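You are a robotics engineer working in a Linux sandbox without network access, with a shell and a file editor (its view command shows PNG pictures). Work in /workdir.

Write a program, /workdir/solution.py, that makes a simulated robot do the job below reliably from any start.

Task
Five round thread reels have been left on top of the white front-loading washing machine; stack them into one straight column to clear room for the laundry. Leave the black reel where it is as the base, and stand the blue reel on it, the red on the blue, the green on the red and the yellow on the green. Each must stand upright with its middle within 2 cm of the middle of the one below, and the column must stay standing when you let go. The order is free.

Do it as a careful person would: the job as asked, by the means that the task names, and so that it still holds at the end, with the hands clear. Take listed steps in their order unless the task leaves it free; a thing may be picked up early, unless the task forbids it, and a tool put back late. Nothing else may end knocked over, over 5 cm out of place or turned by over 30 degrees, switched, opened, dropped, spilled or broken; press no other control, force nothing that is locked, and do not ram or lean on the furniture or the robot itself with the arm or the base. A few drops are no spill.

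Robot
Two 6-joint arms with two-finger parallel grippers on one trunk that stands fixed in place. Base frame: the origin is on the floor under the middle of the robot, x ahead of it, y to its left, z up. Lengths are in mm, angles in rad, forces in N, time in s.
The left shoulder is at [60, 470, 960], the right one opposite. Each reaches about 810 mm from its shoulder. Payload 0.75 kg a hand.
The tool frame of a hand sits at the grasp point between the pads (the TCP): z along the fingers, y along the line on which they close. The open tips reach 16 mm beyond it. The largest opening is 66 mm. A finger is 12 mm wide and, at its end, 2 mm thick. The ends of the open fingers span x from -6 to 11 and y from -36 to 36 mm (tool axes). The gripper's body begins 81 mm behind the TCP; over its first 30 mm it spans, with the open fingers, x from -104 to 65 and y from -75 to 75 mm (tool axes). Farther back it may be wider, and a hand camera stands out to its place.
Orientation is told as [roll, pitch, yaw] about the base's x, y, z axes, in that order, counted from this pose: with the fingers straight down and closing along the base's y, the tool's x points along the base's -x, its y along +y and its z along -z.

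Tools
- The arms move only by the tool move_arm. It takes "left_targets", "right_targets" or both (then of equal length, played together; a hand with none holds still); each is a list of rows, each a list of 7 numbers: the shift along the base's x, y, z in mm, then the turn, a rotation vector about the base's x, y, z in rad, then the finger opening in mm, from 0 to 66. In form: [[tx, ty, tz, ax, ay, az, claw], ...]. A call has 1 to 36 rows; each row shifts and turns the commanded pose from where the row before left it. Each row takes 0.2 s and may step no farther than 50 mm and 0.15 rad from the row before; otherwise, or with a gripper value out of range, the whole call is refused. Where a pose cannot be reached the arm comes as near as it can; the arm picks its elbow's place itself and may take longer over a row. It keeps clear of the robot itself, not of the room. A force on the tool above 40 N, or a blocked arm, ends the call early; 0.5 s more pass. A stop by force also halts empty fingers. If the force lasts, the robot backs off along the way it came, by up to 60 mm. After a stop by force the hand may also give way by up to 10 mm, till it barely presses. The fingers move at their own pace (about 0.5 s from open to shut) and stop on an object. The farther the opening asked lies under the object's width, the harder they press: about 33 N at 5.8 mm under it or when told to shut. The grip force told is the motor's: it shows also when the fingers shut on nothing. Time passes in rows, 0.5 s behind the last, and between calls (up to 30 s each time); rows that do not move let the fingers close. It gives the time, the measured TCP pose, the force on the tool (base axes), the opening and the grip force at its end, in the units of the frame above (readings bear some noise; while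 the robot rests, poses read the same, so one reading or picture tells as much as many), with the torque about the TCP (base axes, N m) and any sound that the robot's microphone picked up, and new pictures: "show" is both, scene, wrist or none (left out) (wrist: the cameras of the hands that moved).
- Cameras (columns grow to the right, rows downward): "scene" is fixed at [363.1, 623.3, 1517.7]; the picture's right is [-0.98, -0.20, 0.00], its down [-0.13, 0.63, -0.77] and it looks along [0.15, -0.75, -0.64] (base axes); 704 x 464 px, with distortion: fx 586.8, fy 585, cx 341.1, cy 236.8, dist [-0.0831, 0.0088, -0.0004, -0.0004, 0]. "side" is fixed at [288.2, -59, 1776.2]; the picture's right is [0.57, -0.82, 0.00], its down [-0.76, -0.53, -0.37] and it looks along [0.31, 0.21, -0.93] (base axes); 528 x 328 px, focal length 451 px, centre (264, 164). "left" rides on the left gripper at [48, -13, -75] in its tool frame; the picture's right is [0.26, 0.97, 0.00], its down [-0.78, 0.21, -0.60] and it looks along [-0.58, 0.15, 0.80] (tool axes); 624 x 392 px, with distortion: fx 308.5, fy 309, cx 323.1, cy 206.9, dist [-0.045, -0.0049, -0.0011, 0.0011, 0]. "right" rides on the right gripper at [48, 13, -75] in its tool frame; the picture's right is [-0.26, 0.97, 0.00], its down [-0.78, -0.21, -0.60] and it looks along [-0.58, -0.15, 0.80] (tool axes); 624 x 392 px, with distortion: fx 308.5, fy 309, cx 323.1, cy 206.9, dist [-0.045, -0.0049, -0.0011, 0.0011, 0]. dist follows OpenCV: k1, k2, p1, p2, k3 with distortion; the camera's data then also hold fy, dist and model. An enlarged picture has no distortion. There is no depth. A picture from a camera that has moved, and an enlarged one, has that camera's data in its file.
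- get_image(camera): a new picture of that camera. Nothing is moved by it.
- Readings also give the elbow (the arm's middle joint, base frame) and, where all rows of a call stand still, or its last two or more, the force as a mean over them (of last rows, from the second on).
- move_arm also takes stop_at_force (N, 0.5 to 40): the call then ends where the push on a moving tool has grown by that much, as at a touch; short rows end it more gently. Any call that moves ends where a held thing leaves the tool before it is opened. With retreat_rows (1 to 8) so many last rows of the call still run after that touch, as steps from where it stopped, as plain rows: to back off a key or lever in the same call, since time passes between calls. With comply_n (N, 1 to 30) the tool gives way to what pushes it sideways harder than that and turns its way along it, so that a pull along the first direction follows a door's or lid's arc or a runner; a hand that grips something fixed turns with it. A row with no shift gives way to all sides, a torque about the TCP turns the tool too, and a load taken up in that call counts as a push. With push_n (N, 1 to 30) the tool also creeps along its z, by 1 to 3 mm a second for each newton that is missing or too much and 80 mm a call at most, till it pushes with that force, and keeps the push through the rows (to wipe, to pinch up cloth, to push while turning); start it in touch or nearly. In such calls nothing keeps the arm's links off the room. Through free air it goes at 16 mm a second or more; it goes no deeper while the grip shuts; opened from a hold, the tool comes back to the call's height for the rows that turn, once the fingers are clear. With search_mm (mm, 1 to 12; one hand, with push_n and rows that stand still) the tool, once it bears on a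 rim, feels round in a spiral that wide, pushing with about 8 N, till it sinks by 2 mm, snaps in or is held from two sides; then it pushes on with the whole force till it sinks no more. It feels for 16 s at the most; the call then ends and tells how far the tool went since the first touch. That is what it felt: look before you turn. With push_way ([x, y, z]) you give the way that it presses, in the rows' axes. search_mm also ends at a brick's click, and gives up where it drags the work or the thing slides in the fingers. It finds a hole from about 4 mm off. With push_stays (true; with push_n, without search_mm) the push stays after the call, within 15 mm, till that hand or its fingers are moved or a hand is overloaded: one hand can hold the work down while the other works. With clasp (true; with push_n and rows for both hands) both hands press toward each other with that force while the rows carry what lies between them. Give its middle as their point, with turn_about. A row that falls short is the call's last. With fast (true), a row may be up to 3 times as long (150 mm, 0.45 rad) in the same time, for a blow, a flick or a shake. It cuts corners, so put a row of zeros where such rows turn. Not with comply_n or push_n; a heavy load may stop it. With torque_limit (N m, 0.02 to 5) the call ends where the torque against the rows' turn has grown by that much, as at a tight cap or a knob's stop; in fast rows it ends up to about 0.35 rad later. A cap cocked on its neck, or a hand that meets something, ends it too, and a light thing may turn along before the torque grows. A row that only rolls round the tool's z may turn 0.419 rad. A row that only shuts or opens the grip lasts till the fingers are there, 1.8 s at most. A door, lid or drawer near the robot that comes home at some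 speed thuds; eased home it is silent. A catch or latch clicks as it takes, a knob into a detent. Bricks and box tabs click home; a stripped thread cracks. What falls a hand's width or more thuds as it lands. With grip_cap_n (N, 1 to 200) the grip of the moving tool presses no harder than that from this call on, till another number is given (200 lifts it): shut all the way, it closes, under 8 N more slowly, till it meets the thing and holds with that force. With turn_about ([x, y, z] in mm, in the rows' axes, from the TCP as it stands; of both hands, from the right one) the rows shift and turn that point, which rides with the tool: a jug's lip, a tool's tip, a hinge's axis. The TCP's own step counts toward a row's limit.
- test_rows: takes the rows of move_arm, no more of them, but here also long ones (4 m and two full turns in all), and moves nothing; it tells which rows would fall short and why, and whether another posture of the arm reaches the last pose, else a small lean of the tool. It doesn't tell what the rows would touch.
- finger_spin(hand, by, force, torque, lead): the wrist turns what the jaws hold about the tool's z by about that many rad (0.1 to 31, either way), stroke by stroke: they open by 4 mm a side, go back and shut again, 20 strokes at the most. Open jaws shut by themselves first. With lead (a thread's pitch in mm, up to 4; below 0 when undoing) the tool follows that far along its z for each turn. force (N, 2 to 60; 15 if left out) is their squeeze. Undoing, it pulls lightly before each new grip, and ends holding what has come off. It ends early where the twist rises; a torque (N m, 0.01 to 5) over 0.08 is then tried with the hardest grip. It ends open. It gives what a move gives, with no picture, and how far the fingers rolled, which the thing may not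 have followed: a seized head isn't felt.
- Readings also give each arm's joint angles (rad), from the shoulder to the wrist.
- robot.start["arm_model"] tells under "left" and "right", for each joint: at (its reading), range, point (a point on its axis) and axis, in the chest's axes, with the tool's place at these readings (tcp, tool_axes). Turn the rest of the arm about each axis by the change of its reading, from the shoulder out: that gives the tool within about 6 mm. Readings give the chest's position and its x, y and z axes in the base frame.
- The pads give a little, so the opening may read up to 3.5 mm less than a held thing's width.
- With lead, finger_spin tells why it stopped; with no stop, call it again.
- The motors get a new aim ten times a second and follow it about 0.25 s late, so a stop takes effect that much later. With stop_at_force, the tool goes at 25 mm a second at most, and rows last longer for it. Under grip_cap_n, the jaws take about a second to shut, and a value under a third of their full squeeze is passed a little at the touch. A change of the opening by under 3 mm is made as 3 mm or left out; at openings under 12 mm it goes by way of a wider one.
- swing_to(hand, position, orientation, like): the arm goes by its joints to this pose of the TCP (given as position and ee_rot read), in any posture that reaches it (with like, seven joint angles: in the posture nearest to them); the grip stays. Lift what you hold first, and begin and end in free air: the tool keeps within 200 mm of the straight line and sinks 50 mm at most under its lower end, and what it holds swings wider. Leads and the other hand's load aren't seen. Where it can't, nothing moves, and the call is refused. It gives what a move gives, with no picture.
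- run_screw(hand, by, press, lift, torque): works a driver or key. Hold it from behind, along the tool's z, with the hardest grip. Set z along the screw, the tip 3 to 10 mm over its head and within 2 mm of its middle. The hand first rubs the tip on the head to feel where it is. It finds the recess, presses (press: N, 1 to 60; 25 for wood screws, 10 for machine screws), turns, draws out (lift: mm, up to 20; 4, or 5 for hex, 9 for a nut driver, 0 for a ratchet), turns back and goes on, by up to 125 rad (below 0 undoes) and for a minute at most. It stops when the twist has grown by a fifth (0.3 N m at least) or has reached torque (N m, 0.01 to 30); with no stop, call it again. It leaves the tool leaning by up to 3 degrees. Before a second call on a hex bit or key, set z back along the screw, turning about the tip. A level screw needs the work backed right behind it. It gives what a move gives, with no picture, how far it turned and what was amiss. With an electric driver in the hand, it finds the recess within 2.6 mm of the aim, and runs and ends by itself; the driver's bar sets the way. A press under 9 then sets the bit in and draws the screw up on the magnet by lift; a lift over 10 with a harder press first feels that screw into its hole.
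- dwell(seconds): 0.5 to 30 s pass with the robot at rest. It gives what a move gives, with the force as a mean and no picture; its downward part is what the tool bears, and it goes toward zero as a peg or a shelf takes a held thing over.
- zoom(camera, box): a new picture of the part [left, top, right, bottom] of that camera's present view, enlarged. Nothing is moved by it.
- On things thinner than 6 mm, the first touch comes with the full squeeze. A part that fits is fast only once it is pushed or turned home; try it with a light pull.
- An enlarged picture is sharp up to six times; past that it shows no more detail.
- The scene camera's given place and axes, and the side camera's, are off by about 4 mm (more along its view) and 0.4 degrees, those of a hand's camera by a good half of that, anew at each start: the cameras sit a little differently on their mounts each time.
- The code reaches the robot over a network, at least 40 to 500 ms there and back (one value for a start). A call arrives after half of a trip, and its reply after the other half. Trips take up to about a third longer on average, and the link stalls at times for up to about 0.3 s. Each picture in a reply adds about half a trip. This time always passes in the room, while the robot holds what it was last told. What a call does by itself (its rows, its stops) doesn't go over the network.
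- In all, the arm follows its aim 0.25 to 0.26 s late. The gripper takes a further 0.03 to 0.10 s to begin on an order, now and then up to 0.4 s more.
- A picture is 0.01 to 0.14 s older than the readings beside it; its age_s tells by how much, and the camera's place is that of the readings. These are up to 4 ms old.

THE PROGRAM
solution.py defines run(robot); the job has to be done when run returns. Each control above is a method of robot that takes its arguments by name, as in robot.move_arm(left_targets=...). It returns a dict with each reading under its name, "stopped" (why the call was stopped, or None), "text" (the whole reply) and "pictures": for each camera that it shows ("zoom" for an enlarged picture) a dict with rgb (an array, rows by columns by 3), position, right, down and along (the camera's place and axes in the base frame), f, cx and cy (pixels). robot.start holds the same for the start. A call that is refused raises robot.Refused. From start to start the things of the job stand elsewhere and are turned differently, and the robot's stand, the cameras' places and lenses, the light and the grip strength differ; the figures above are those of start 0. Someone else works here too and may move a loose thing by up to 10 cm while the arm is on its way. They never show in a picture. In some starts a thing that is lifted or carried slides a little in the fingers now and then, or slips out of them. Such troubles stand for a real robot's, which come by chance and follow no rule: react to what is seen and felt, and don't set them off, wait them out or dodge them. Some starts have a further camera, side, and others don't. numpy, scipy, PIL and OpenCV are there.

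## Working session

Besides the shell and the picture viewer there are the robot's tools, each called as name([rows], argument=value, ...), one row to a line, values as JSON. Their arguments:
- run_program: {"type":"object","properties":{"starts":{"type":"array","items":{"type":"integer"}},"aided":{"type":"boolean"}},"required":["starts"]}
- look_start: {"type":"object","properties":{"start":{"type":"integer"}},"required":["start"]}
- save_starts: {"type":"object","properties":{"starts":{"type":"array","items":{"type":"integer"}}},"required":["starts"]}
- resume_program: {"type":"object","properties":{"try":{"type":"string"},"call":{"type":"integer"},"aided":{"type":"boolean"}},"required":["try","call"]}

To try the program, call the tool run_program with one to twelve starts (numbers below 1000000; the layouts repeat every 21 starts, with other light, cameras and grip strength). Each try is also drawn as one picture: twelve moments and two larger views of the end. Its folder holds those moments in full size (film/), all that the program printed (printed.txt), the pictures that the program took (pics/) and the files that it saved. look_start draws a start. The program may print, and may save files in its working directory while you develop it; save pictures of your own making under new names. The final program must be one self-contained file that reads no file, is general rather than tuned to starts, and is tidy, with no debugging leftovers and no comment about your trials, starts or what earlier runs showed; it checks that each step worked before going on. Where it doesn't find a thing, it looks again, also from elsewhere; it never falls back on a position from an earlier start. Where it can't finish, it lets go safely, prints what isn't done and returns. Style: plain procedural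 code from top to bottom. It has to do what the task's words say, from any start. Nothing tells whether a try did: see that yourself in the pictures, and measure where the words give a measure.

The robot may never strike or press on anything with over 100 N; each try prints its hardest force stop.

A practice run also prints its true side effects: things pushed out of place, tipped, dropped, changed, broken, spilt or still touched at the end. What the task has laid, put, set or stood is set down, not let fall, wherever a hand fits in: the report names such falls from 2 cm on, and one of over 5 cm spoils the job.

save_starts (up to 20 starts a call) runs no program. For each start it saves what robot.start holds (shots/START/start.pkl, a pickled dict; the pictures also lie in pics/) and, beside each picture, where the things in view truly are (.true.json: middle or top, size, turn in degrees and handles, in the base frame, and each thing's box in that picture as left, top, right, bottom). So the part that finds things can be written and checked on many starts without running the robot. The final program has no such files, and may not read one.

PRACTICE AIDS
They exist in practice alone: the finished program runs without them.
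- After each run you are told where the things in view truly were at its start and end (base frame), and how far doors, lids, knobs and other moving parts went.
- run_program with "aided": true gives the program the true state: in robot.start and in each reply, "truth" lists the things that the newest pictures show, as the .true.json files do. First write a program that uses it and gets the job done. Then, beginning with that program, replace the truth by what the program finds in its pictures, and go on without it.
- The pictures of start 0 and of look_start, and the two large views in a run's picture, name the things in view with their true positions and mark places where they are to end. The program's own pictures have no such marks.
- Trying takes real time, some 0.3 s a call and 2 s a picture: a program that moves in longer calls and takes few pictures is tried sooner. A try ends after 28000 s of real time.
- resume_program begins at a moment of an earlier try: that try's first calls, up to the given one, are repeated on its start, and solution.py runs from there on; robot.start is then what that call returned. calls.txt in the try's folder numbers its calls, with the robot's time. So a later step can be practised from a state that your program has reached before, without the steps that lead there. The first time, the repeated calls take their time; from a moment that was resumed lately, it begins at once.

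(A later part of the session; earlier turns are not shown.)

```bash
cd /workdir; mkdir -p view; cat > /tmp/m.py <<'E'
import pickle, numpy as np, cv2
for cam,cols,rows in (('scene',3,3),('side',3,3),('left',3,3),('right',3,3)):
  for b in range(0,36,9):
    ims=[]
    for i in range(b,b+9):
        s=pickle.load(open(f'shots/{i}/start.pkl','rb'))
        im=s['pictures'][cam]['rgb'][:,:,::-1].copy()
        im=cv2.resize(im,(640,int(640*im.shape[0]/im.shape[1]))) if 0 else im
        H,W={'scene':(464,704),'side':(328,528)}.get(cam,(392,624))
        if im.shape[:2]!=(H,W): print(i,cam,im.shape); im=cv2.resize(im,(W,H))
        cv2.putText(im,str(i),(5,20),0,0.7,(0,255,255),2)
        ims.append(im)
    cv2.imwrite(f'view/{cam}{b}.png',np.vstack([np.hstack(ims[r*3:r*3+3]) for r in range(3)]))
E
python3 /tmp/m.py
```

```text
(no output)
```

View /workdir/view/scene0.png

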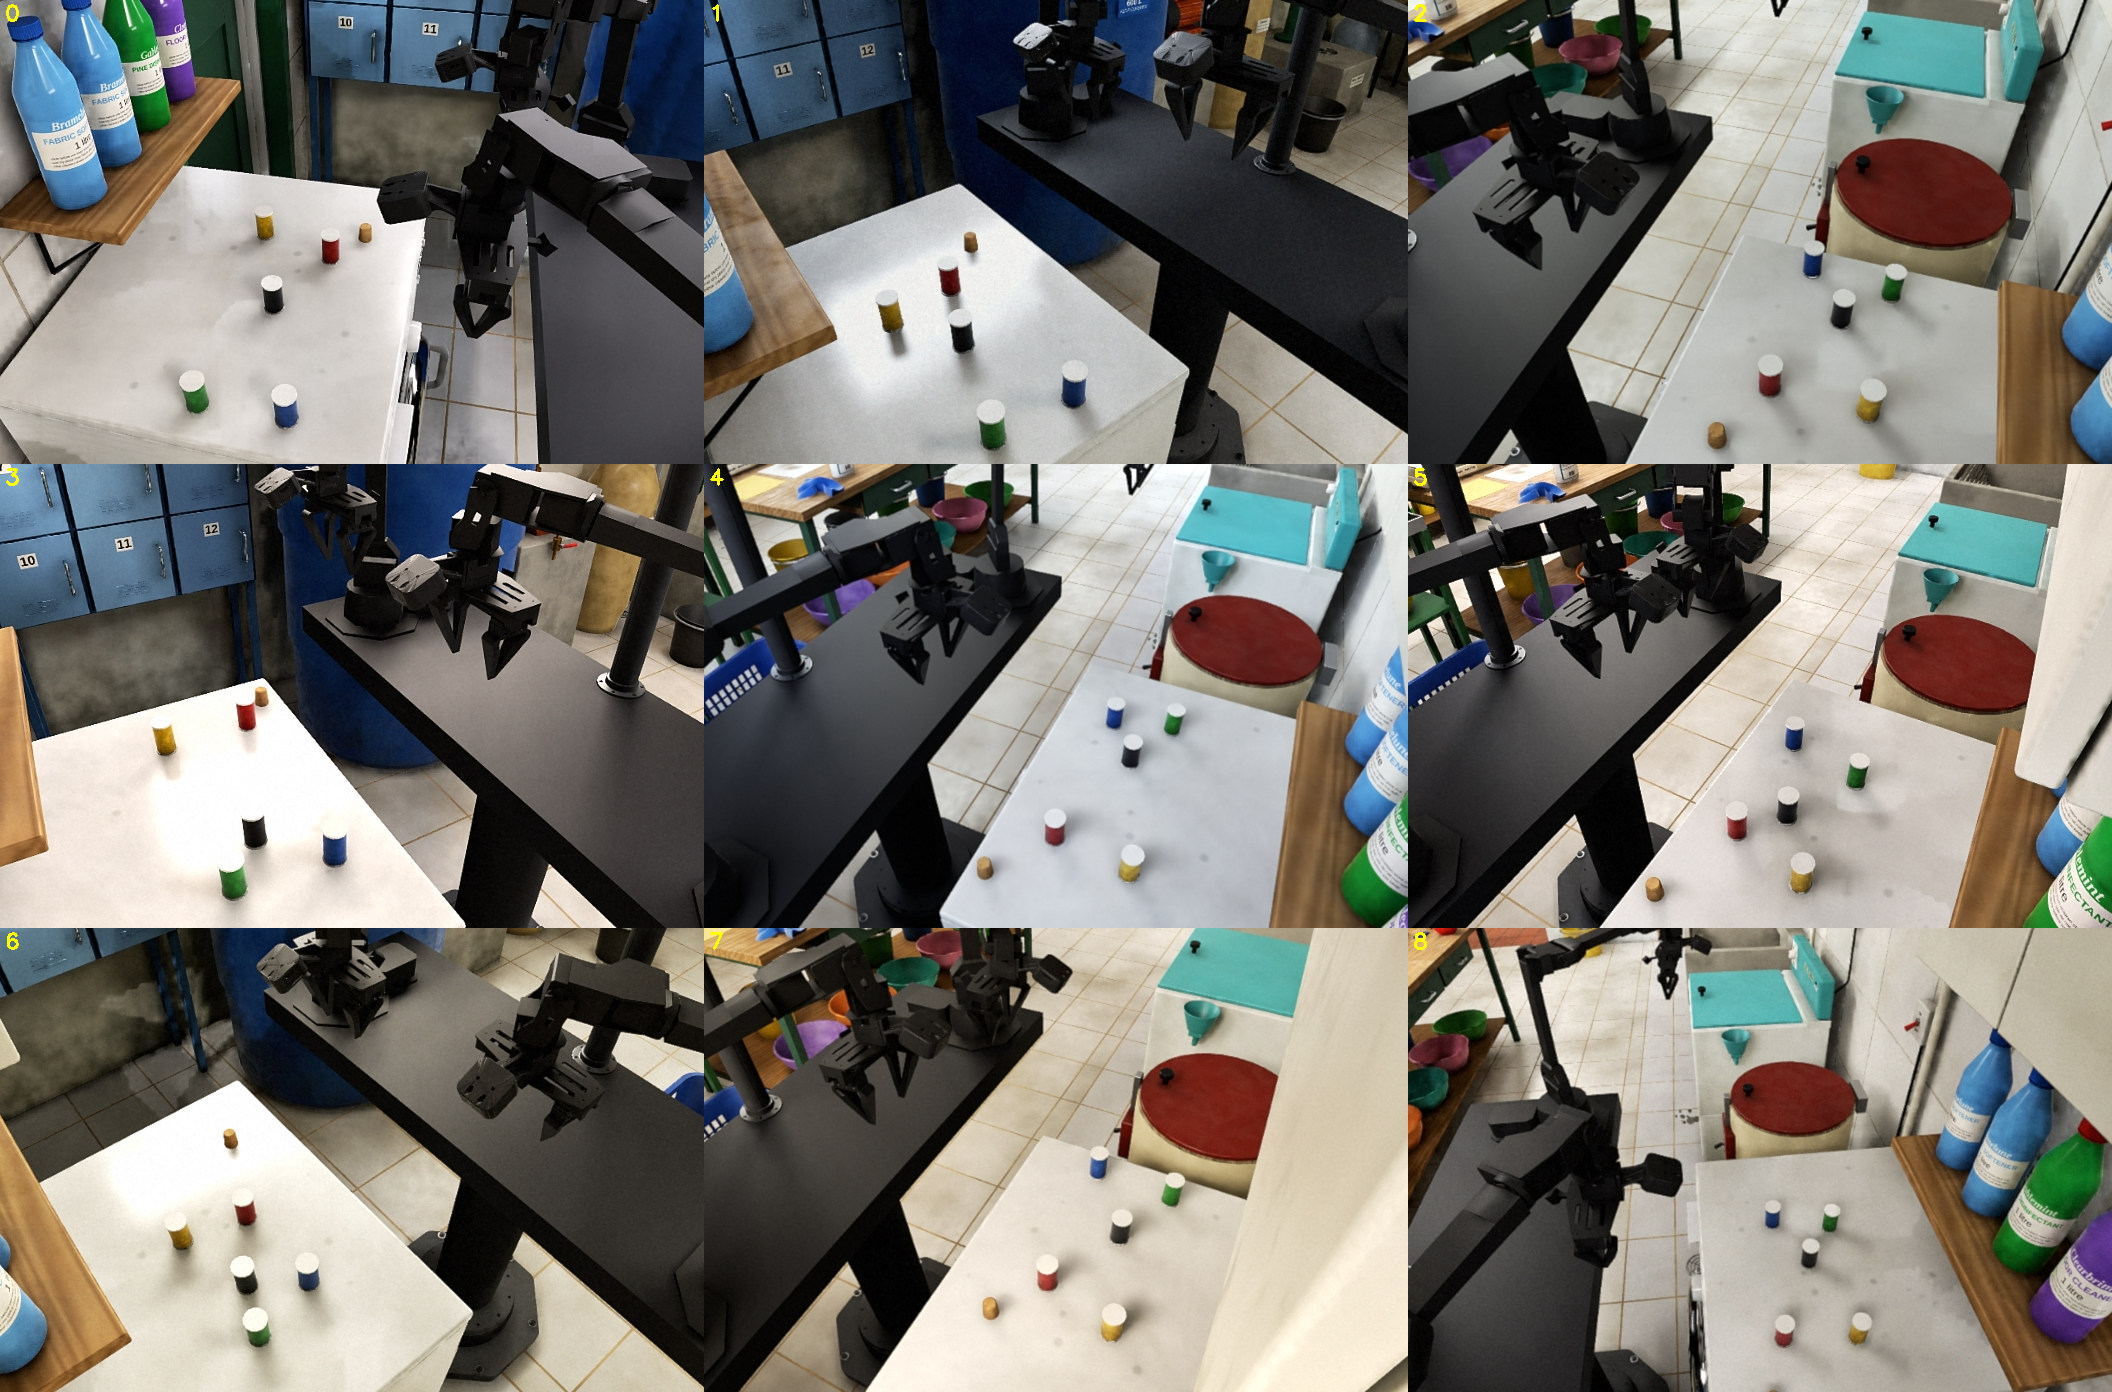

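View /workdir/view/scene9.png

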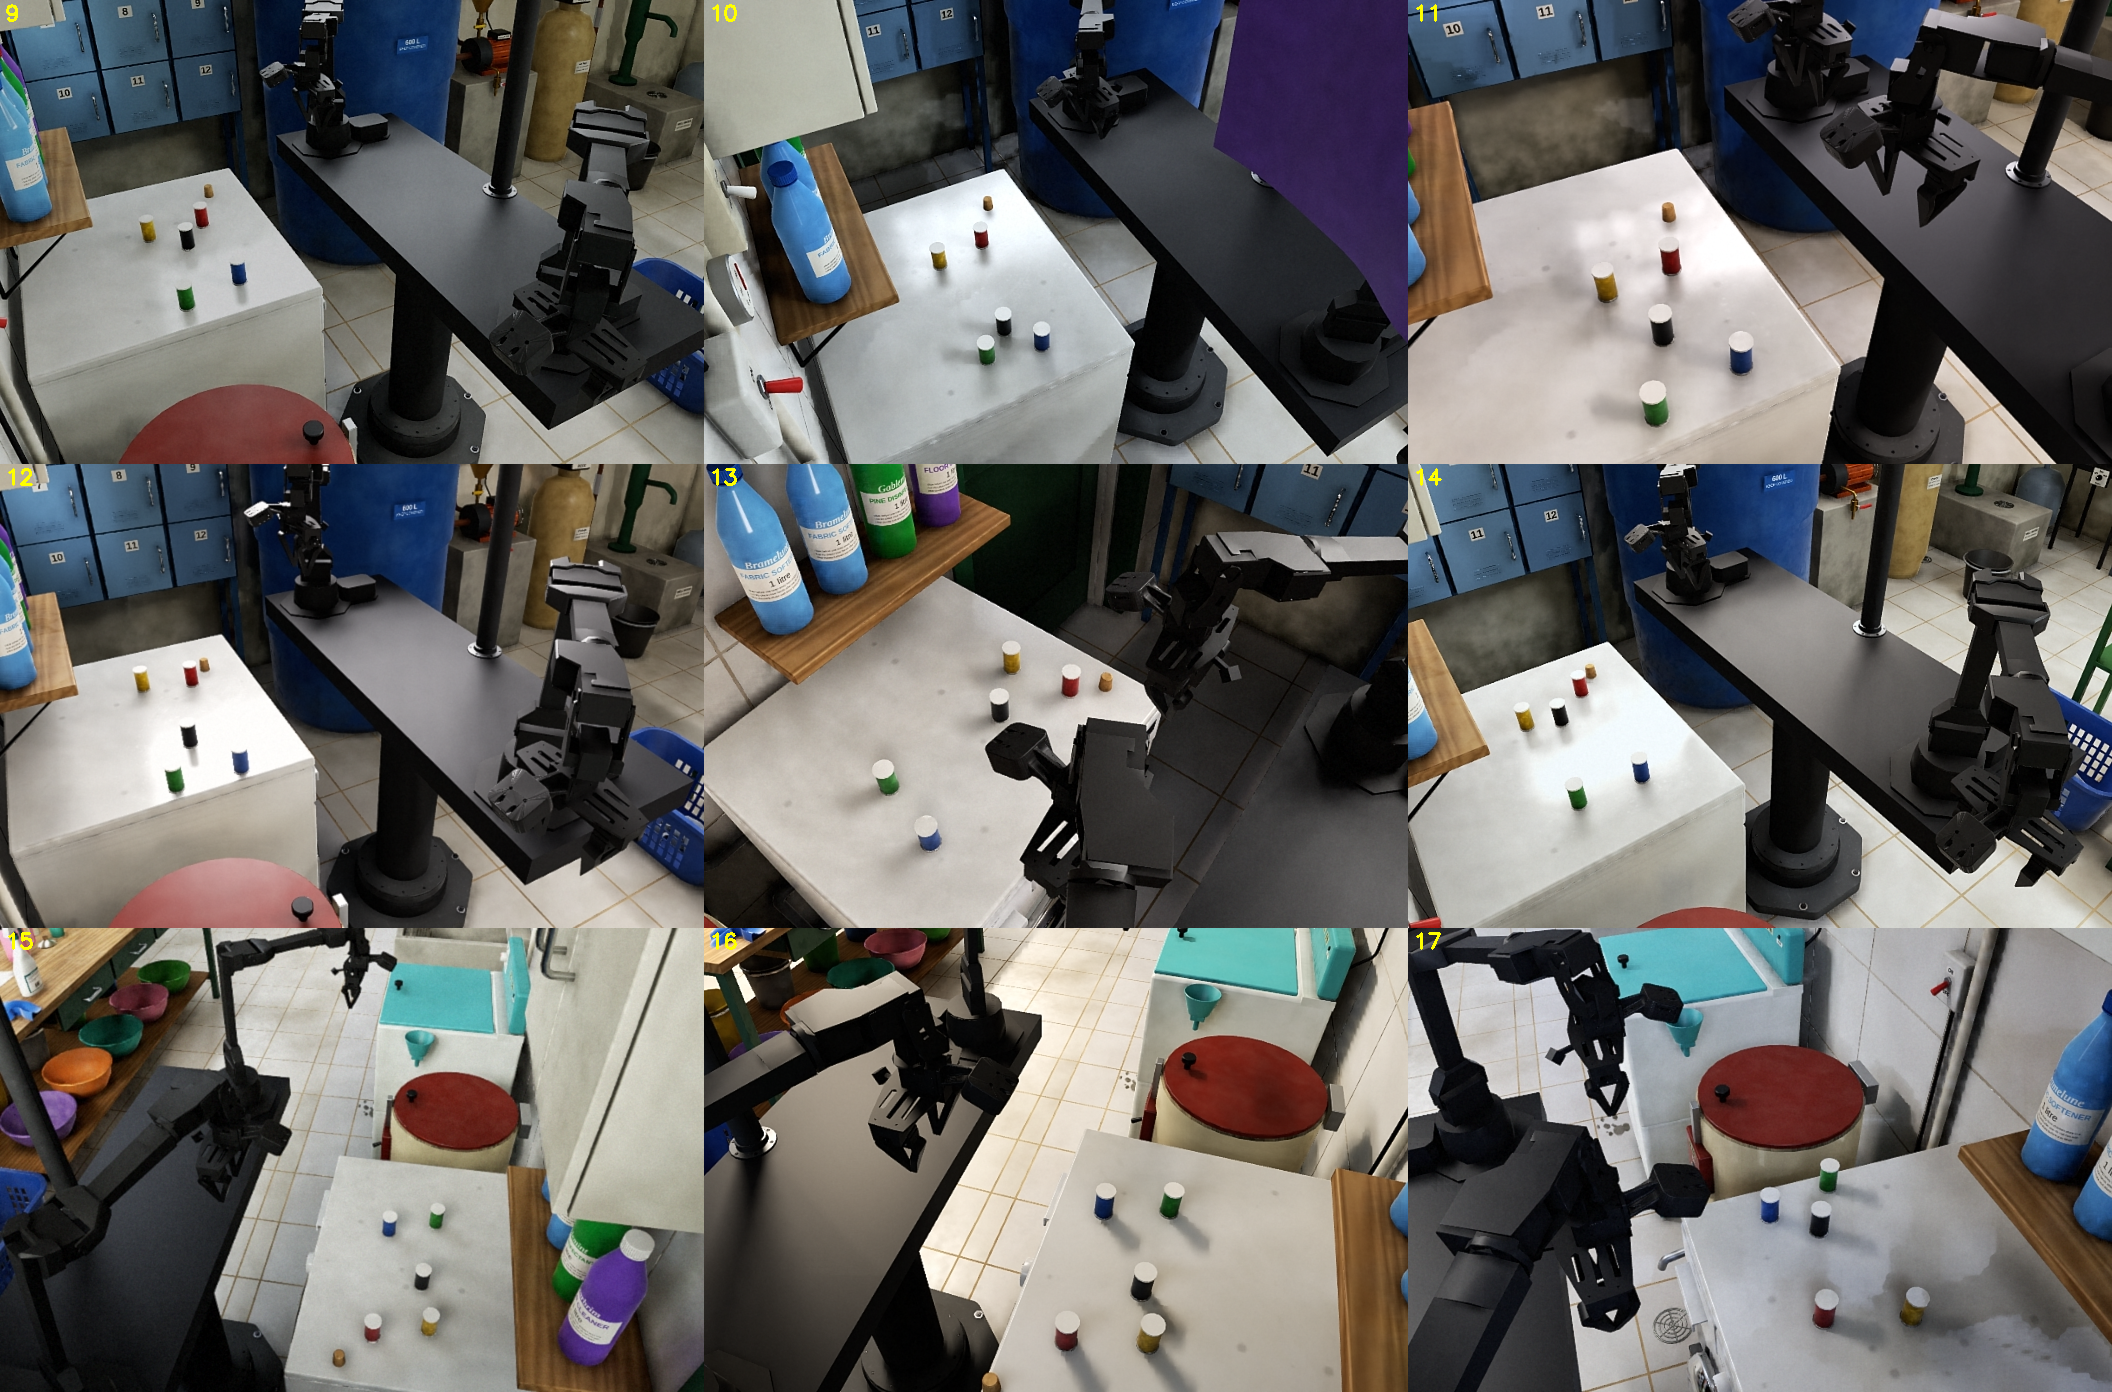

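```bash
cd /workdir
cat > solution.py <<'E'
import numpy as np, pickle, time
from scipy.spatial.transform import Rotation as Rot
R0=np.diag([-1.,1,-1])
LOG=[]
def pose(r,h): return np.array(r[h+'_position']), Rot.from_euler('xyz',r[h+'_ee_rot']).as_matrix()@R0
def tool(yaw,pitch): return Rot.from_euler('z',yaw).as_matrix()@Rot.from_euler('y',-(np.pi/2-pitch)).as_matrix()@R0
def run(robot):
    r=robot.start
    print([m for m in dir(robot) if not m.startswith('_')])
    th=[t for t in r['truth'] if t['name']=='thread reel'] if isinstance(r['truth'],list) else r['truth']
    print(th)
    h='left'
    cmd=list(pose(r,h))
    def go(p,R,op,step=30,show=None,hold=0,**k):
        d=p-cmd[0]; w=Rot.from_matrix(R@cmd[1].T).as_rotvec()
        n=int(max(1,np.ceil(np.linalg.norm(d)/step),np.ceil(np.linalg.norm(w)/0.12)))
        rows=[[*(d/n),*(w/n),op]]*n+[[0,0,0,0,0,0,op]]*hold
        rows=[[float(x) for x in q] for q in rows]
        if show: k['show']=show
        r=robot.move_arm(**{h+'_targets':rows},**k)
        cmd[0]=p; cmd[1]=R
        pp,RR=pose(r,h)
        print('t',r['t'],'cmd',p.round(1),'err',(pp-p).round(1),np.degrees(Rot.from_matrix(RR@R.T).as_rotvec()).round(1),r[h+'_ft_force'],r[h+'_opening'],r['stopped'])
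        LOG.append(r)
        return r
    B=np.array([516,212,877.])
    yaw=np.arctan2(B[1]-470,B[0]-60)
    R=tool(yaw,np.radians(45))
    f=np.array([np.cos(yaw),np.sin(yaw),0])
    print(robot.test_rows(left_targets=[[0,0,0,0,0,0,60],[500,0,0,0,0,0,60]])['text'])
    r=go(B-70*f+[0,0,120],R,66,show='both'); print(r['text'])
    r=go(B-70*f+[0,0,60],R,66,show='both')
    r=go(B-50*f+[0,0,30],R,66,show='both')
    z=robot.zoom(camera='left',box=[200,50,450,300]); LOG.append(z); print(z['text']); print({k:v for k,v in z['pictures']['zoom'].items() if k!='rgb'},z['pictures']['zoom']['rgb'].shape)
    z=robot.zoom(camera='left',box=[0,0,624,392]); LOG.append(z); print(z['pictures']['zoom']['rgb'].shape)
    z=robot.zoom(camera='scene',box=[250,370,320,440]); LOG.append(z); print(z['pictures']['zoom']['rgb'].shape)
    p=cmd[0].copy()
    for i in range(3): go(p,R,66)
    for ax in range(3):
        for s in (2,2,2,2,-2,-2,-2,-2,-2,-2,2,2):
            p=p.copy(); p[ax]+=s
            go(p,R,66,show='wrist')
    pickle.dump(LOG,open('log.pkl','wb'))
E
```

```text
(no output)
```

run_program(starts=[0], aided=true)

```text
start 0: the program ran to its end; ended at 46 s after 46 calls; force stops 0; side effects: none; picture: runs/003_start0/film.png
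truly, at the start (base frame, mm): thread reel middle [516.0, 212.0, 877.0], turned -73.0 degrees; thread reel middle [589.0, 24.0, 877.0], turned -98.0 degrees; thread reel middle [528.0, -104.0, 877.0], turned 92.0 degrees; thread reel middle [637.0, 216.0, 877.0], turned 111.0 degrees; thread reel middle [655.0, -143.0, 877.0], turned -61.0 degrees; cork middle [480.0, -168.0, 865.0], turned -90.0 degrees; washing machine soap drawer middle [463.0, 155.0, 770.0], slid to 0.0 (shut 0.0, open 200.0); washing machine program dial middle [372.0, -25.0, 776.0], turned to 0.0 degrees (shut 0.0, open 315.0); washing machine power button middle [380.0, -180.0, 760.0], slid to -0.0 (shut 0.0, open 2.0); washing machine start button middle [380.0, -285.0, 760.0], slid to -0.0 (shut 0.0, open 2.0)
truly, at the end (base frame, mm): thread reel middle [516.0, 212.0, 877.0], turned -73.0 degrees; thread reel middle [589.0, 24.0, 877.0], turned -98.0 degrees; thread reel middle [528.0, -104.0, 877.0], turned 92.0 degrees; thread reel middle [637.0, 216.0, 877.0], turned 111.0 degrees; thread reel middle [655.0, -143.0, 877.0], turned -61.0 degrees; washing machine soap drawer middle [463.0, 155.0, 770.0], slid to 0.0 (shut 0.0, open 200.0); washing machine program dial middle [372.0, -25.0, 776.0], turned to 0.0 degrees (shut 0.0, open 315.0); cork middle [480.0, -168.0, 865.0], turned -90.0 degrees; washing machine power button middle [380.0, -180.0, 760.0], slid to -0.0 (shut 0.0, open 2.0); washing machine start button middle [380.0, -285.0, 760.0], slid to -0.0 (shut 0.0, open 2.0); spin dryer lid middle [675.0, 570.0, 808.0], turned to -0.0 degrees (shut 0.0, open 92.0); spin dryer lock lever middle [454.0, 570.0, 635.0], turned to -0.0 degrees (shut 0.0, open 60.0)
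truly, parts that move: washing machine soap drawer slides from 0 (shut) to 200 (open) mm: 0 at the start, 0 to 0 on the way, 0 at the end; washing machine program dial turns from 0 (shut) to 315 (open) degrees: 0 at the start, 0 to 0 on the way, 0 at the end; washing machine power button slides from 0 (shut) to 2 (open) mm: -0 at the start, -0 to -0 on the way, -0 at the end; washing machine start button slides from 0 (shut) to 2 (open) mm: -0 at the start, -0 to -0 on the way, -0 at the end; spin dryer lid turns from 0 (shut) to 92 (open) degrees: -0 at the start, -0 to -0 on the way, -0 at the end; spin dryer lock lever turns from 0 (shut) to 60 (open) degrees: -0 at the start, -0 to -0 on the way, -0 at the end
7. ] err [-3.4  3.5 -7.2] [ 0.1  1.3 -0.6] [-0.8, -1.2, -1.0] 65.9 None
t 21.0 cmd [472.5 236.6 907. ] err [-4.9  3.9 -6.9] [ 0.   1.3 -0.6] [-6.3, 1.2, -2.2] 65.9 None
t 22.0 cmd [472.5 238.6 907. ] err [-4.6  1.9 -6.3] [ 0.1  1.2 -0.7] [0.7, -2.0, -2.3] 65.9 None
t 23.0 cmd [472.5 240.6 907. ] err [-4.1  0.4 -6.4] [-0.   1.1 -0.9] [5.6, -4.5, -2.8] 65.9 None
t 24.0 cmd [472.5 242.6 907. ] err [-3.1 -0.2 -6.3] [-0.   1.2 -0.8] [8.6, -4.9, -2.6] 65.9 None
t 25.0 cmd [472.5 244.6 907. ] err [-1.9 -0.1 -6.1] [-0.1  1.  -0.9] [9.7, -5.5, -4.0] 65.9 None
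t 26.1 cmd [472.5 242.6 907. ] err [-2.1  1.8 -6.1] [-0.2  1.1 -0.7] [9.1, -4.3, -3.1] 65.9 None
t 27.1 cmd [472.5 240.6 907. ] err [-2.3  4.  -6.2] [-0.1  1.2 -0.6] [4.1, -1.1, -1.8] 65.9 None
t 28.1 cmd [472.5 238.6 907. ] err [-3.4  4.2 -6.2] [-0.1  1.2 -0.7] [2.2, 0.4, -1.0] 65.9 None
t 29.2 cmd [472.5 236.6 907. ] err [-4.3  5.1 -6.6] [-0.2  1.2 -0.6] [-3.7, 1.5, -3.1] 65.9 None
t 30.2 cmd [472.5 234.6 907. ] err [-4.9  5.6 -6.1] [-0.1  1.2 -0.5] [-7.1, 2.4, -1.8] 65.9 None
t 31.3 cmd [472.5 232.6 907. ] err [-4.7  5.2 -4.3] [-0.2  1.  -0.5] [-9.2, 4.9, -1.1] 65.9 None
t 32.3 cmd [472.5 234.6 907. ] err [-4.1  2.8 -3.9] [-0.1  0.9 -0.6] [-3.4, 1.0, -2.2] 65.9 None
t 33.3 cmd [472.5 236.6 907. ] err [-3.7  1.  -3.7] [-0.1  0.7 -0.8] [1.6, -2.1, -0.4] 65.9 None
t 34.3 cmd [472.5 236.6 909. ] err [-3.1  2.1 -5.7] [-0.2  0.9 -0.7] [0.4, -2.3, -4.3] 65.9 None
t 35.3 cmd [472.5 236.6 911. ] err [-3.4  3.1 -8.5] [ 0.1  1.1 -0.6] [2.4, -2.3, -5.7] 65.9 None
t 36.3 cmd [472.5 236.6 913. ] err [ -4.2   4.  -11.5] [ 0.2  1.5 -0.7] [-0.7, -1.3, -7.2] 65.9 None
t 37.4 cmd [472.5 236.6 915. ] err [ -4.6   4.5 -13.8] [ 0.4  1.8 -0.5] [1.0, -1.6, -9.9] 65.9 None
t 38.4 cmd [472.5 236.6 913. ] err [ -4.5   4.1 -11.3] [ 0.3  1.7 -0.7] [-1.8, 0.6, -5.3] 65.9 None
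t 39.4 cmd [472.5 236.6 911. ] err [-4.2  2.7 -8.1] [ 0.2  1.5 -0.7] [0.4, -0.5, -1.6] 65.9 None
t 40.4 cmd [472.5 236.6 909. ] err [-3.9  2.2 -5.5] [-0.   1.3 -0.8] [-0.4, 0.2, 0.1] 65.9 None
t 41.4 cmd [472.5 236.6 907. ] err [-3.3  0.6 -2.3] [-0.3  0.8 -0.9] [0.9, -0.8, 3.0] 65.9 None
t 42.4 cmd [472.5 236.6 905. ] err [-3.1 -0.3  1.2] [-0.4  0.5 -0.9] [3.8, -1.2, 4.1] 65.9 None
t 43.4 cmd [472.5 236.6 903. ] err [-2.1  0.1  3.3] [-0.5  0.3 -0.7] [2.5, 0.3, 4.7] 65.9 None
t 44.4 cmd [472.5 236.6 905. ] err [-1.5  1.1  1.6] [-0.5  0.2 -0.6] [6.4, -2.9, 1.1] 65.9 None
t 45.4 cmd [472.5 236.6 907. ] err [-1.7  2.4 -1.9] [-0.3  0.4 -0.7] [2.0, -1.5, -2.7] 65.9 None
```

```bash
cd /workdir; ls runs/003_start0 runs/003_start0/pics | head -30; cut -c1-600 runs/003_start0/printed.txt | head -64
```

```text
runs/003_start0:
calls.txt
film
film.png
log.pkl
pics
printed.txt
solution.py

runs/003_start0/pics:
000_left.json
000_left.png
000_right.json
000_right.png
000_scene.json
000_scene.png
000_side.json
000_side.png
002_left.json
002_left.png
002_scene.json
002_scene.png
003_left.json
003_left.png
003_scene.json
003_scene.png
004_left.json
004_left.png
004_scene.json
004_scene.png
['Refused', 'start']
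[{'name': 'thread reel', 'centre': [516.0, 212.0, 877.0], 'size': [32.0, 32.0, 55.0], 'yaw': -73.0, 'tilt': 0, 'foot_top_z': [850.0, 905.0]}, {'name': 'thread reel', 'centre': [589.0, 24.0, 877.0], 'size': [32.0, 32.0, 55.0], 'yaw': -98.0, 'tilt': 0, 'foot_top_z': [850.0, 905.0]}, {'name': 'thread reel', 'centre': [528.0, -104.0, 877.0], 'size': [32.0, 32.0, 55.0], 'yaw': 92.0, 'tilt': 0, 'foot_top_z': [850.0, 905.0]}, {'name': 'thread reel', 'centre': [637.0, 216.0, 877.0], 'size': [32.0, 32.0, 55.0], 'yaw': 111.0, 'tilt': 0, 'foot_top_z': [850.0, 905.0]}, {'name': 'thread reel', 'centre': [6
left hand would fall short: row 2 (row 2: the arm is stretched; short by 319.0 mm and 0.0 rad; no clear posture reaches the last pose from here)
t 2.5 cmd [455.1 246.5 997. ] err [-1.7  0.2  0.5] [-0.2  0.6 -0.8] [5.0, -3.6, 5.8] 65.9 None
t: 2.5
left_position: [453.4, 246.7, 997.5]
left_ee_rot: [-0.012, -0.779, -0.52]
left_ft_force: [5.0, -3.6, 5.8]
left_ft_torque: [0.25, 0.34, -0.04]
left_opening: 65.9
left_grip_force: 0.1
left_joint angles: [0.506, -0.068, 0.0, 2.063, 0.065, 0.368, -0.072]
left_elbow: [94.0, 450.8, 1263.0]
right_position: [274.5, -95.2, 1100.8]
right_ee_rot: [-0.011, 0.003, 0.001]
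right_ft_force: [6.3, 9.3, 8.4]
right_ft_torque: [-0.25, 0.3, 0.03]
right_opening: 65.9
right_grip_force: 0.1
right_joint angles: [1.051, 0.286, 0.0, 1.049, 0.0, 1.815, 1.049]
right_elbow: [130.9, -346.9, 1230.9]
left joints allow a turn about the tool's z of: [2.967, -3.142]
chest position: [-0.1, -0.1, 960.0]
chest axes: [[1.0, 0.0, 0.0], [0.0, 1.0, 0.0], [0.0, 0.0, 1.0]]
t 3.9 cmd [455.1 246.5 937. ] err [-1.2 -1.2  7.3] [-0.7  0.  -0.9] [3.2, -1.0, 7.2] 65.9 None
t 5.2 cmd [472.5 236.6 907. ] err [-7.9  2.1 -1.2] [-0.1  0.9 -0.9] [-12.5, 4.5, 2.9] 65.9 None
1.53 times; it has an f, cx and cy of its own
{'position': array([385.5, 270.6, 925.6]), 'right': array([ 0.3298,  0.9246, -0.1902]), 'down': array([0.2275, 0.1177, 0.9666]), 'along': array([ 0.9162, -0.3622, -0.1716]), 'f': 471.7, 'cx': 309.4, 'cy': 244.1, 'age_s': 0.105} (388, 624, 3)
(388, 624, 3)
(461, 704, 3)
t 7.2 cmd [472.5 236.6 907. ] err [-6.8  2.1 -1.1] [-0.3  0.8 -0.8] [-9.8, 5.1, 2.5] 65.9 None
t 8.1 cmd [472.5 236.6 907. ] err [-6.5  2.  -0.9] [-0.3  0.7 -0.8] [-10.8, 4.7, 3.3] 65.9 None
t 9.0 cmd [472.5 236.6 907. ] err [-6.3  2.  -0.6] [-0.3  0.7 -0.8] [-7.9, 3.3, 3.8] 65.9 None
t 9.9 cmd [474.5 236.6 907. ] err [-6.3  2.  -0.8] [-0.3  0.6 -0.7] [-12.9, 4.6, 2.7] 65.9 None
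t 10.9 cmd [476.5 236.6 907. ] err [-6.   1.8 -0.7] [-0.3  0.5 -0.7] [-12.7, 4.6, 1.9] 65.9 None
t 11.9 cmd [478.5 236.6 907. ] err [-5.7  2.5  0.8] [-0.4  0.4 -0.7] [-13.3, 4.3, 1.0] 65.9 None
t 12.9 cmd [480.5 236.6 907. ] err [-6.   2.   0.1] [-0.4  0.4 -0.7] [-12.7, 4.5, 1.0] 65.9 None
t 13.9 cmd [478.5 236.6 907. ] err [-3.8  1.8  0.4] [-0.4  0.4 -0.7] [-4.7, 3.4, 1.2] 65.9 None
t 14.9 cmd [476.5 236.6 907. ] err [-1.9  1.8  0.3] [-0.4  0.4 -0.7] [0.8, 2.2, 2.5] 65.9 None
t 15.9 cmd [474.5 236.6 907. ] err [-0.9  1.7 -0.9] [-0.3  0.5 -0.6] [8.3, -1.5, 0.9] 65.9 None
t 16.9 cmd [472.5 236.6 907. ] err [-1.6  2.1 -3.3] [-0.2  0.9 -0.7] [9.3, -2.9, -0.1] 65.9 None
t 17.9 cmd [470.5 236.6 907. ] err [-1.3  2.  -4.4] [-0.2  1.  -0.7] [11.0, -3.7, -1.1] 65.9 None
t 18.9 cmd [468.5 236.6 907. ] err [-1.7  2.9 -7. ] [ 0.1  1.3 -0.6] [12.4, -5.6, -2.5] 65.9 None
t 20.0 cmd [470.5 236.6 907. ] err [-3.4  3.5 -7.2] [ 0.1  1.3 -0.6] [-0.8, -1.2, -1.0] 65.9 None
t 21.0 cmd [472.5 236.6 907. ] err [-4.9  3.9 -6.9] [ 0.   1.3 -0.6] [-6.3, 1.2, -2.2] 65.9 None
t 22.0 cmd [472.5 238.6 907. ] err [-4.6  1.9 -6.3] [ 0.1  1.2 -0.7] [0.7, -2.0, -2.3] 65.9 None
t 23.0 cmd [472.5 240.6 907. ] err [-4.1  0.4 -6.4] [-0.   1.1 -0.9] [5.6, -4.5, -2.8] 65.9 None
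t 24.0 cmd [472.5 242.6 907. ] err [-3.1 -0.2 -6.3] [-0.   1.2 -0.8] [8.6, -4.9, -2.6] 65.9 None
t 25.0 cmd [472.5 244.6 907. ] err [-1.9 -0.1 -6.1] [-0.1  1.  -0.9] [9.7, -5.5, -4.0] 65.9 None
t 26.1 cmd [472.5 242.6 907. ] err [-2.1  1.8 -6.1] [-0.2  1.1 -0.7] [9.1, -4.3, -3.1] 65.9 None
t 27.1 cmd [472.5 240.6 907. ] err [-2.3  4.  -6.2] [-0.1  1.2 -0.6] [4.1, -1.1, -1.8] 65.9 None
t 28.1 cmd [472.5 238.6 907. ] err [-3.4  4.2 -6.2] [-0.1  1.2 -0.7] [2.2, 0.4, -1.0] 65.9 None
t 29.2 cmd [472.5 236.6 907. ] err [-4.3  5.1 -6.6] [-0.2  1.2 -0.6] [-3.7, 1.5, -3.1] 65.9 None
t 30.2 cmd [472.5 234.6 907. ] err [-4.9  5.6 -6.1] [-0.1  1.2 -0.5] [-7.1, 2.4, -1.8] 65.9 None
t 31.3 cmd [472.5 232.6 907. ] err [-4.7  5.2 -4.3] [-0.2  1.  -0.5] [-9.2, 4.9, -1.1] 65.9 None
t 32.3 cmd [472.5 234.6 907. ] err [-4.1  2.8 -3.9] [-0.1  0.9 -0.6] [-3.4, 1.0, -2.2] 65.9 None
t 33.3 cmd [472.5 236.6 907. ] err [-3.7  1.  -3.7] [-0.1  0.7 -0.8] [1.6, -2.1, -0.4] 65.9 None
t 34.3 cmd [472.5 236.6 909. ] err [-3.1  2.1 -5.7] [-0.2  0.9 -0.7] [0.4, -2.3, -4.3] 65.9 None
t 35.3 cmd [472.5 236.6 911. ] err [-3.4  3.1 -8.5] [ 0.1  1.1 -0.6] [2.4, -2.3, -5.7] 65.9 None
t 36.3 cmd [472.5 236.6 913. ] err [ -4.2   4.  -11.5] [ 0.2  1.5 -0.7] [-0.7, -1.3, -7.2] 65.9 None
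t 37.4 cmd [472.5 236.6 915. ] err [ -4.6   4.5 -13.8] [ 0.4  1.8 -0.5] [1.0, -1.6, -9.9] 65.9 None
t 38.4 cmd [472.5 236.6 913. ] err [ -4.5   4.1 -11.3] [ 0.3  1.7 -0.7] [-1.8, 0.6, -5.3] 65.9 None
t 39.4 cmd [472.5 236.6 911. ] err [-4.2  2.7 -8.1] [ 0.2  1.5 -0.7] [0.4, -0.5, -1.6] 65.9 None
t 40.4 cmd [472.5 236.6 909. ] err [-3.9  2.2 -5.5] [-0.   1.3 -0.8] [-0.4, 0.2, 0.1] 65.9 None
```

```bash
cd /workdir; ls runs/003_start0/pics | sed -n 20,30p; python3 -c "
import cv2,numpy as np
d='runs/003_start0/pics/'
import glob
a=[cv2.imread(d+f) for f in ('002_left.png','003_left.png','004_left.png')]+[cv2.imread(f) for f in sorted(glob.glob(d+'*zoom*.png'))]
a=[cv2.copyMakeBorder(x[:392,:624],0,392-min(392,x.shape[0]),0,0,0) for x in a]
cv2.imwrite('view/a.png',np.vstack([np.hstack(a[:3]),np.hstack(a[3:6])]))"
```

```text
004_scene.png
005_zoom.json
005_zoom.png
006_zoom.json
006_zoom.png
007_zoom.json
007_zoom.png
011_left.json
011_left.png
012_left.json
012_left.png
```

View /workdir/view/a.png

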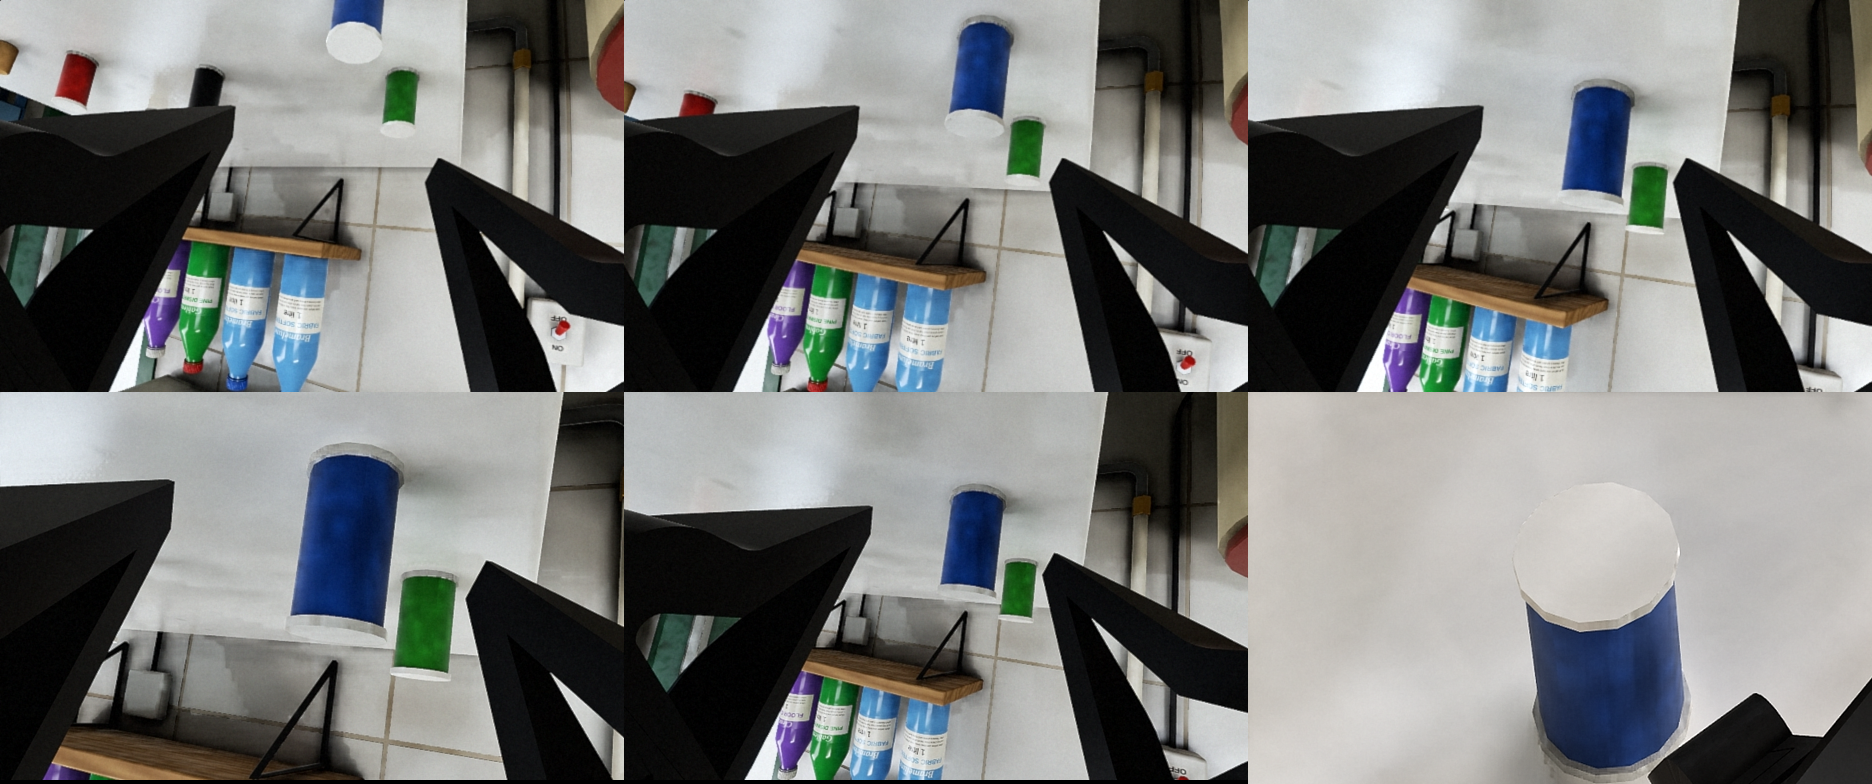

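```bash
cd /workdir; cat > kin.py <<'E'
import numpy as np
from scipy.spatial.transform import Rotation as Rot
R0=np.diag([-1.,1,-1])
J6=[0,1,3,4,5,6]
def pose(r,h): return np.array(r[h+'_position']), Rot.from_euler('xyz',r[h+'_ee_rot']).as_matrix()@R0
def tool(yaw,pitch): return Rot.from_euler('z',yaw).as_matrix()@Rot.from_euler('y',-(np.pi/2-pitch)).as_matrix()@R0
def model(s,h):
    m=s['arm_model'][h]; c=np.array([0,0,960.])
    ax=np.array(m['axis'])[J6]; ax/=np.linalg.norm(ax,axis=1)[:,None]
    return dict(at=np.array(m['at'])[J6],pt=np.array(m['point'])[J6]+c,ax=ax,tcp=np.array(m['tcp'])+c,R=Rot.from_matrix(np.array(m['tool_axes']).T).as_matrix(),rng=np.array(m['range'])[J6])
def fk(m,q):
    R=np.eye(3);t=np.zeros(3);A=[];P=[]
    for i in range(6):
        A.append(R@m['ax'][i]);P.append(R@m['pt'][i]+t)
        Ri=Rot.from_rotvec(m['ax'][i]*(q[i]-m['at'][i])).as_matrix()
        t=t+R@(m['pt'][i]-Ri@m['pt'][i]);R=R@Ri
    p=R@m['tcp']+t;A=np.array(A);P=np.array(P)
    return p,R@m['R'],np.vstack([np.cross(A,p-P).T,A.T])
def ik(m,p,R,q):
    q=q.copy()
    for i in range(50):
        pp,RR,J=fk(m,q); e=np.r_[p-pp,200*Rot.from_matrix(R@RR.T).as_rotvec()]; J=J.copy();J[3:]*=200
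        q+=np.linalg.solve(J.T@J+1*np.eye(6),J.T@e)
        if np.linalg.norm(e)<1e-3:break
    return q
E
cat > /tmp/b.py <<'E'
import pickle,sys; sys.path.insert(0,'/workdir')
from kin import *
np.set_printoptions(suppress=True,precision=1,linewidth=200)
s=pickle.load(open('shots/0/start.pkl','rb')); m=model(s,'left')
L=[r for r in pickle.load(open('runs/003_start0/log.pkl','rb')) if 'left_position' in r]
import re
C=[np.array([float(x) for x in re.search(r'cmd \[(.*?)\]',l).group(1).split()]) for l in open('runs/003_start0/printed.txt') if l.startswith('t ')]
R=tool(np.arctan2(212-470,516-60),np.radians(45))
print(len(L),len(C))
for r,c in zip(L,C):
    q=np.array(r['left_joint angles'])[J6]; p,RR=pose(r,'left'); pp,R2,J=fk(m,q)
    qm=ik(m,p,RR,q); qc=ik(m,c,R,q)
    print(r['t'],'fkerr',pp-p,'q',(qm*1000),'q-qc',(qm-qc)*1000)
E
python3 /tmp/b.py
```

```text
42 42
2.5 fkerr [ 0.4 -0.2  0.3] q [ 507.   -68.8 2064.2   58.8  368.8  -65. ] q-qc [ -7.9  -3.9  -0.6  58.6  11.7 -63.9]
3.9 fkerr [ 0.4 -0.   0.6] q [ 508.7   24.5 2163.2  134.4  165.5 -141.3] q-qc [  -6.1  -17.    -4.9  133.8   17.9 -140. ]
5.2 fkerr [-0.1  0.1 -0.7] q [ 510.4  145.5 2151.6  280.4   75.5 -289.5] q-qc [  -4.6  -17.3   23.   280.9    9.8 -289.2]
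7.2 fkerr [-0.2 -0.4 -0.1] q [ 508.4  147.7 2149.2  312.    74.3 -318.8] q-qc [  -6.6  -15.1   20.6  312.4    8.6 -318.5]
8.1 fkerr [-0.2 -0.5  0. ] q [ 508.2  148.  2149.2  323.4   72.2 -330.4] q-qc [  -6.8  -14.8   20.6  323.8    6.5 -330.1]
9.0 fkerr [ 0.   0.3 -0.3] q [ 507.9  147.7 2148.2  320.8   73.4 -327.9] q-qc [  -7.1  -15.1   19.6  321.2    7.8 -327.7]
9.9 fkerr [-0.1 -0.  -0.6] q [ 506.2  152.7 2142.4  311.5   73.  -319.9] q-qc [  -5.8  -14.7   20.6  281.1    5.1 -286.8]
10.9 fkerr [0.  0.1 0.4] q [ 503.3  158.  2135.6  339.1   73.4 -349.5] q-qc [  -5.8  -14.    20.5  280.2    3.2 -285.9]
11.9 fkerr [0.4 0.4 0.1] q [ 498.1  158.8 2128.9  367.1   78.3 -381. ] q-qc [  -8.1  -17.8   20.7  281.8    5.7 -289. ]
12.9 fkerr [-0.2  0.2 -0.7] q [ 497.   165.  2122.9  377.2   78.5 -391.8] q-qc [  -6.4  -16.2   21.5  267.6    3.4 -273.6]
13.9 fkerr [ 0.2  0.  -0.3] q [ 497.2  165.  2121.5  369.    79.7 -383.5] q-qc [  -9.   -11.6   13.3  283.7    7.  -291.5]
14.9 fkerr [ 0.4  0.3 -0.2] q [ 497.8  165.  2122.   358.1   78.8 -371.5] q-qc [ -11.3   -7.     6.9  299.2    8.6 -307.8]
15.9 fkerr [-0.2  0.4 -0.5] q [ 500.4  165.6 2125.1  326.6   76.  -336.9] q-qc [ -11.7   -1.8    3.2  296.2    8.1 -303.8]
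16.9 fkerr [-0.1 -0.3  0.4] q [ 502.   164.9 2132.6  334.8   76.5 -344. ] q-qc [ -12.9    2.     3.9  335.2   10.8 -343.7]
17.9 fkerr [0.4 0.4 0.1] q [ 504.8  163.8 2137.9  320.    73.8 -327.3] q-qc [ -13.2    5.5    2.5  353.7   10.2 -362.4]
18.9 fkerr [ 0.   0.4 -0.4] q [ 506.8  163.6 2145.4  286.    72.5 -292.8] q-qc [ -14.2    9.9    3.3  355.7   11.  -365.9]
20.0 fkerr [ 0.1  0.5 -0.2] q [ 505.2  164.  2145.8  294.5   72.  -301.7] q-qc [ -12.8    5.7   10.4  328.3    8.4 -336.8]
21.0 fkerr [-0.5  0.3 -0.7] q [ 502.7  163.8 2145.9  338.8   71.  -347.7] q-qc [ -12.3    1.    17.2  339.3    5.3 -347.4]
22.0 fkerr [-0.3 -0.4 -0.5] q [ 502.   163.1 2144.3  339.    73.5 -349.7] q-qc [  -7.7    2.9   11.8  281.6    9.  -288. ]
23.0 fkerr [-0.2  0.1 -0.3] q [ 498.7  163.8 2144.9  412.1   72.2 -427.3] q-qc [  -5.7    6.1    8.7  294.8    8.4 -302.1]
24.0 fkerr [-0.2  0.  -0.2] q [ 493.7  164.1 2144.   446.3   74.  -463.5] q-qc [  -5.4    8.9    4.1  267.5   10.9 -273.1]
25.0 fkerr [ 0.  -0.  -0.1] q [ 486.1  163.8 2144.9  529.1   74.7 -553.1] q-qc [  -7.6   11.1    1.4  287.7   11.8 -296.3]
26.1 fkerr [ 0.2 -0.1  0. ] q [ 486.9  163.4 2145.4  518.6   73.9 -538.4] q-qc [ -12.1    8.2    5.6  339.8   10.7 -348. ]
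27.1 fkerr [-0.1  0.4 -0.8] q [ 487.3  163.  2145.2  486.5   75.5 -506.1] q-qc [ -17.1    5.3    9.1  369.3   11.8 -380.9]
28.1 fkerr [-0.4 -0.1 -0. ] q [ 493.1  162.7 2145.7  452.    73.9 -467.4] q-qc [ -16.6    2.4   13.3  394.6    9.3 -405.8]
29.2 fkerr [0.1 0.5 0.3] q [ 497.4  162.9 2147.1  424.3   71.  -434.7] q-qc [ -17.5    0.1   18.5  424.8    5.3 -434.4]
30.2 fkerr [-0.4  0.  -0.2] q [ 503.7  162.2 2145.9  326.5   70.2 -333.2] q-qc [ -16.5   -3.2   21.1  382.3    3.2 -391.9]
31.3 fkerr [ 0.2  0.  -0.2] q [ 510.4  161.3 2141.8  244.6   69.6 -246.7] q-qc [ -15.    -6.8   20.8  353.1    1.  -361.5]
32.3 fkerr [-0.  -0.1  0.1] q [ 510.7  162.2 2139.2  236.6   70.1 -241.3] q-qc [  -9.5   -3.3   14.4  292.4    3.1 -300. ]
33.3 fkerr [-0.2  0.2 -0.2] q [ 508.7  162.3 2139.4  285.8   68.8 -295.4] q-qc [  -6.3   -0.5   10.8  286.2    3.1 -295.2]
34.3 fkerr [-0.3  0.6 -0.4] q [ 504.2  162.4 2138.1  328.7   73.1 -336.4] q-qc [ -10.8    4.1   11.5  329.1    0.8 -336. ]
35.3 fkerr [0.2 0.  0.4] q [ 503.6  162.5 2138.3  281.5   76.9 -291.2] q-qc [ -11.3    8.8   13.9  281.9   -2.2 -290.8]
36.3 fkerr [0.5 0.3 0.4] q [ 501.3  162.3 2138.8  300.    84.4 -311.2] q-qc [ -13.7   13.1   16.5  300.4   -1.3 -310.9]
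37.4 fkerr [-0.   0.4 -0.3] q [ 502.2  161.8 2137.2  238.3   91.3 -248.2] q-qc [ -12.8   17.1   17.2  238.6   -1.1 -247.8]
38.4 fkerr [ 0.  -0.4 -0.1] q [ 501.5  161.2 2137.   275.8   90.9 -286.9] q-qc [ -13.5   12.1   14.8  276.2    5.2 -286.5]
39.4 fkerr [-0.   0.  -0.2] q [ 504.1  160.7 2134.9  271.8   89.4 -280.9] q-qc [ -10.9    7.    10.5  272.1   10.3 -280.5]
40.4 fkerr [ 0.1  0.3 -0.4] q [ 504.3  160.3 2135.9  299.6   84.3 -308.5] q-qc [ -10.6    2.1    9.3  300.    11.9 -308.2]
41.4 fkerr [-0.2 -0.3 -0.3] q [ 506.4  160.5 2135.8  344.7   75.9 -354.3] q-qc [  -8.6   -2.3    7.2  345.1   10.2 -354.1]
42.4 fkerr [ 0.2 -0.6  0.2] q [ 509.6  158.3 2136.8  315.3   69.  -322.7] q-qc [  -5.4   -9.2    6.1  315.8   10.  -322.5]
43.4 fkerr [0.5 0.3 0.5] q [ 507.9  159.7 2136.2  330.4   65.3 -337.7] q-qc [  -7.   -12.5    3.5  331.    13.  -337.5]
44.4 fkerr [-0.1  0.3 -1.1] q [ 505.2  159.  2137.1  349.3   63.4 -357.1] q-qc [  -9.7   -8.5    6.5  349.8    4.4 -356.9]
45.4 fkerr [-0.  -0.2 -0.1] q [ 502.5  160.6 2138.3  356.3   66.  -367.4] q-qc [ -12.5   -2.3    9.7  356.8    0.3 -367.2]
```

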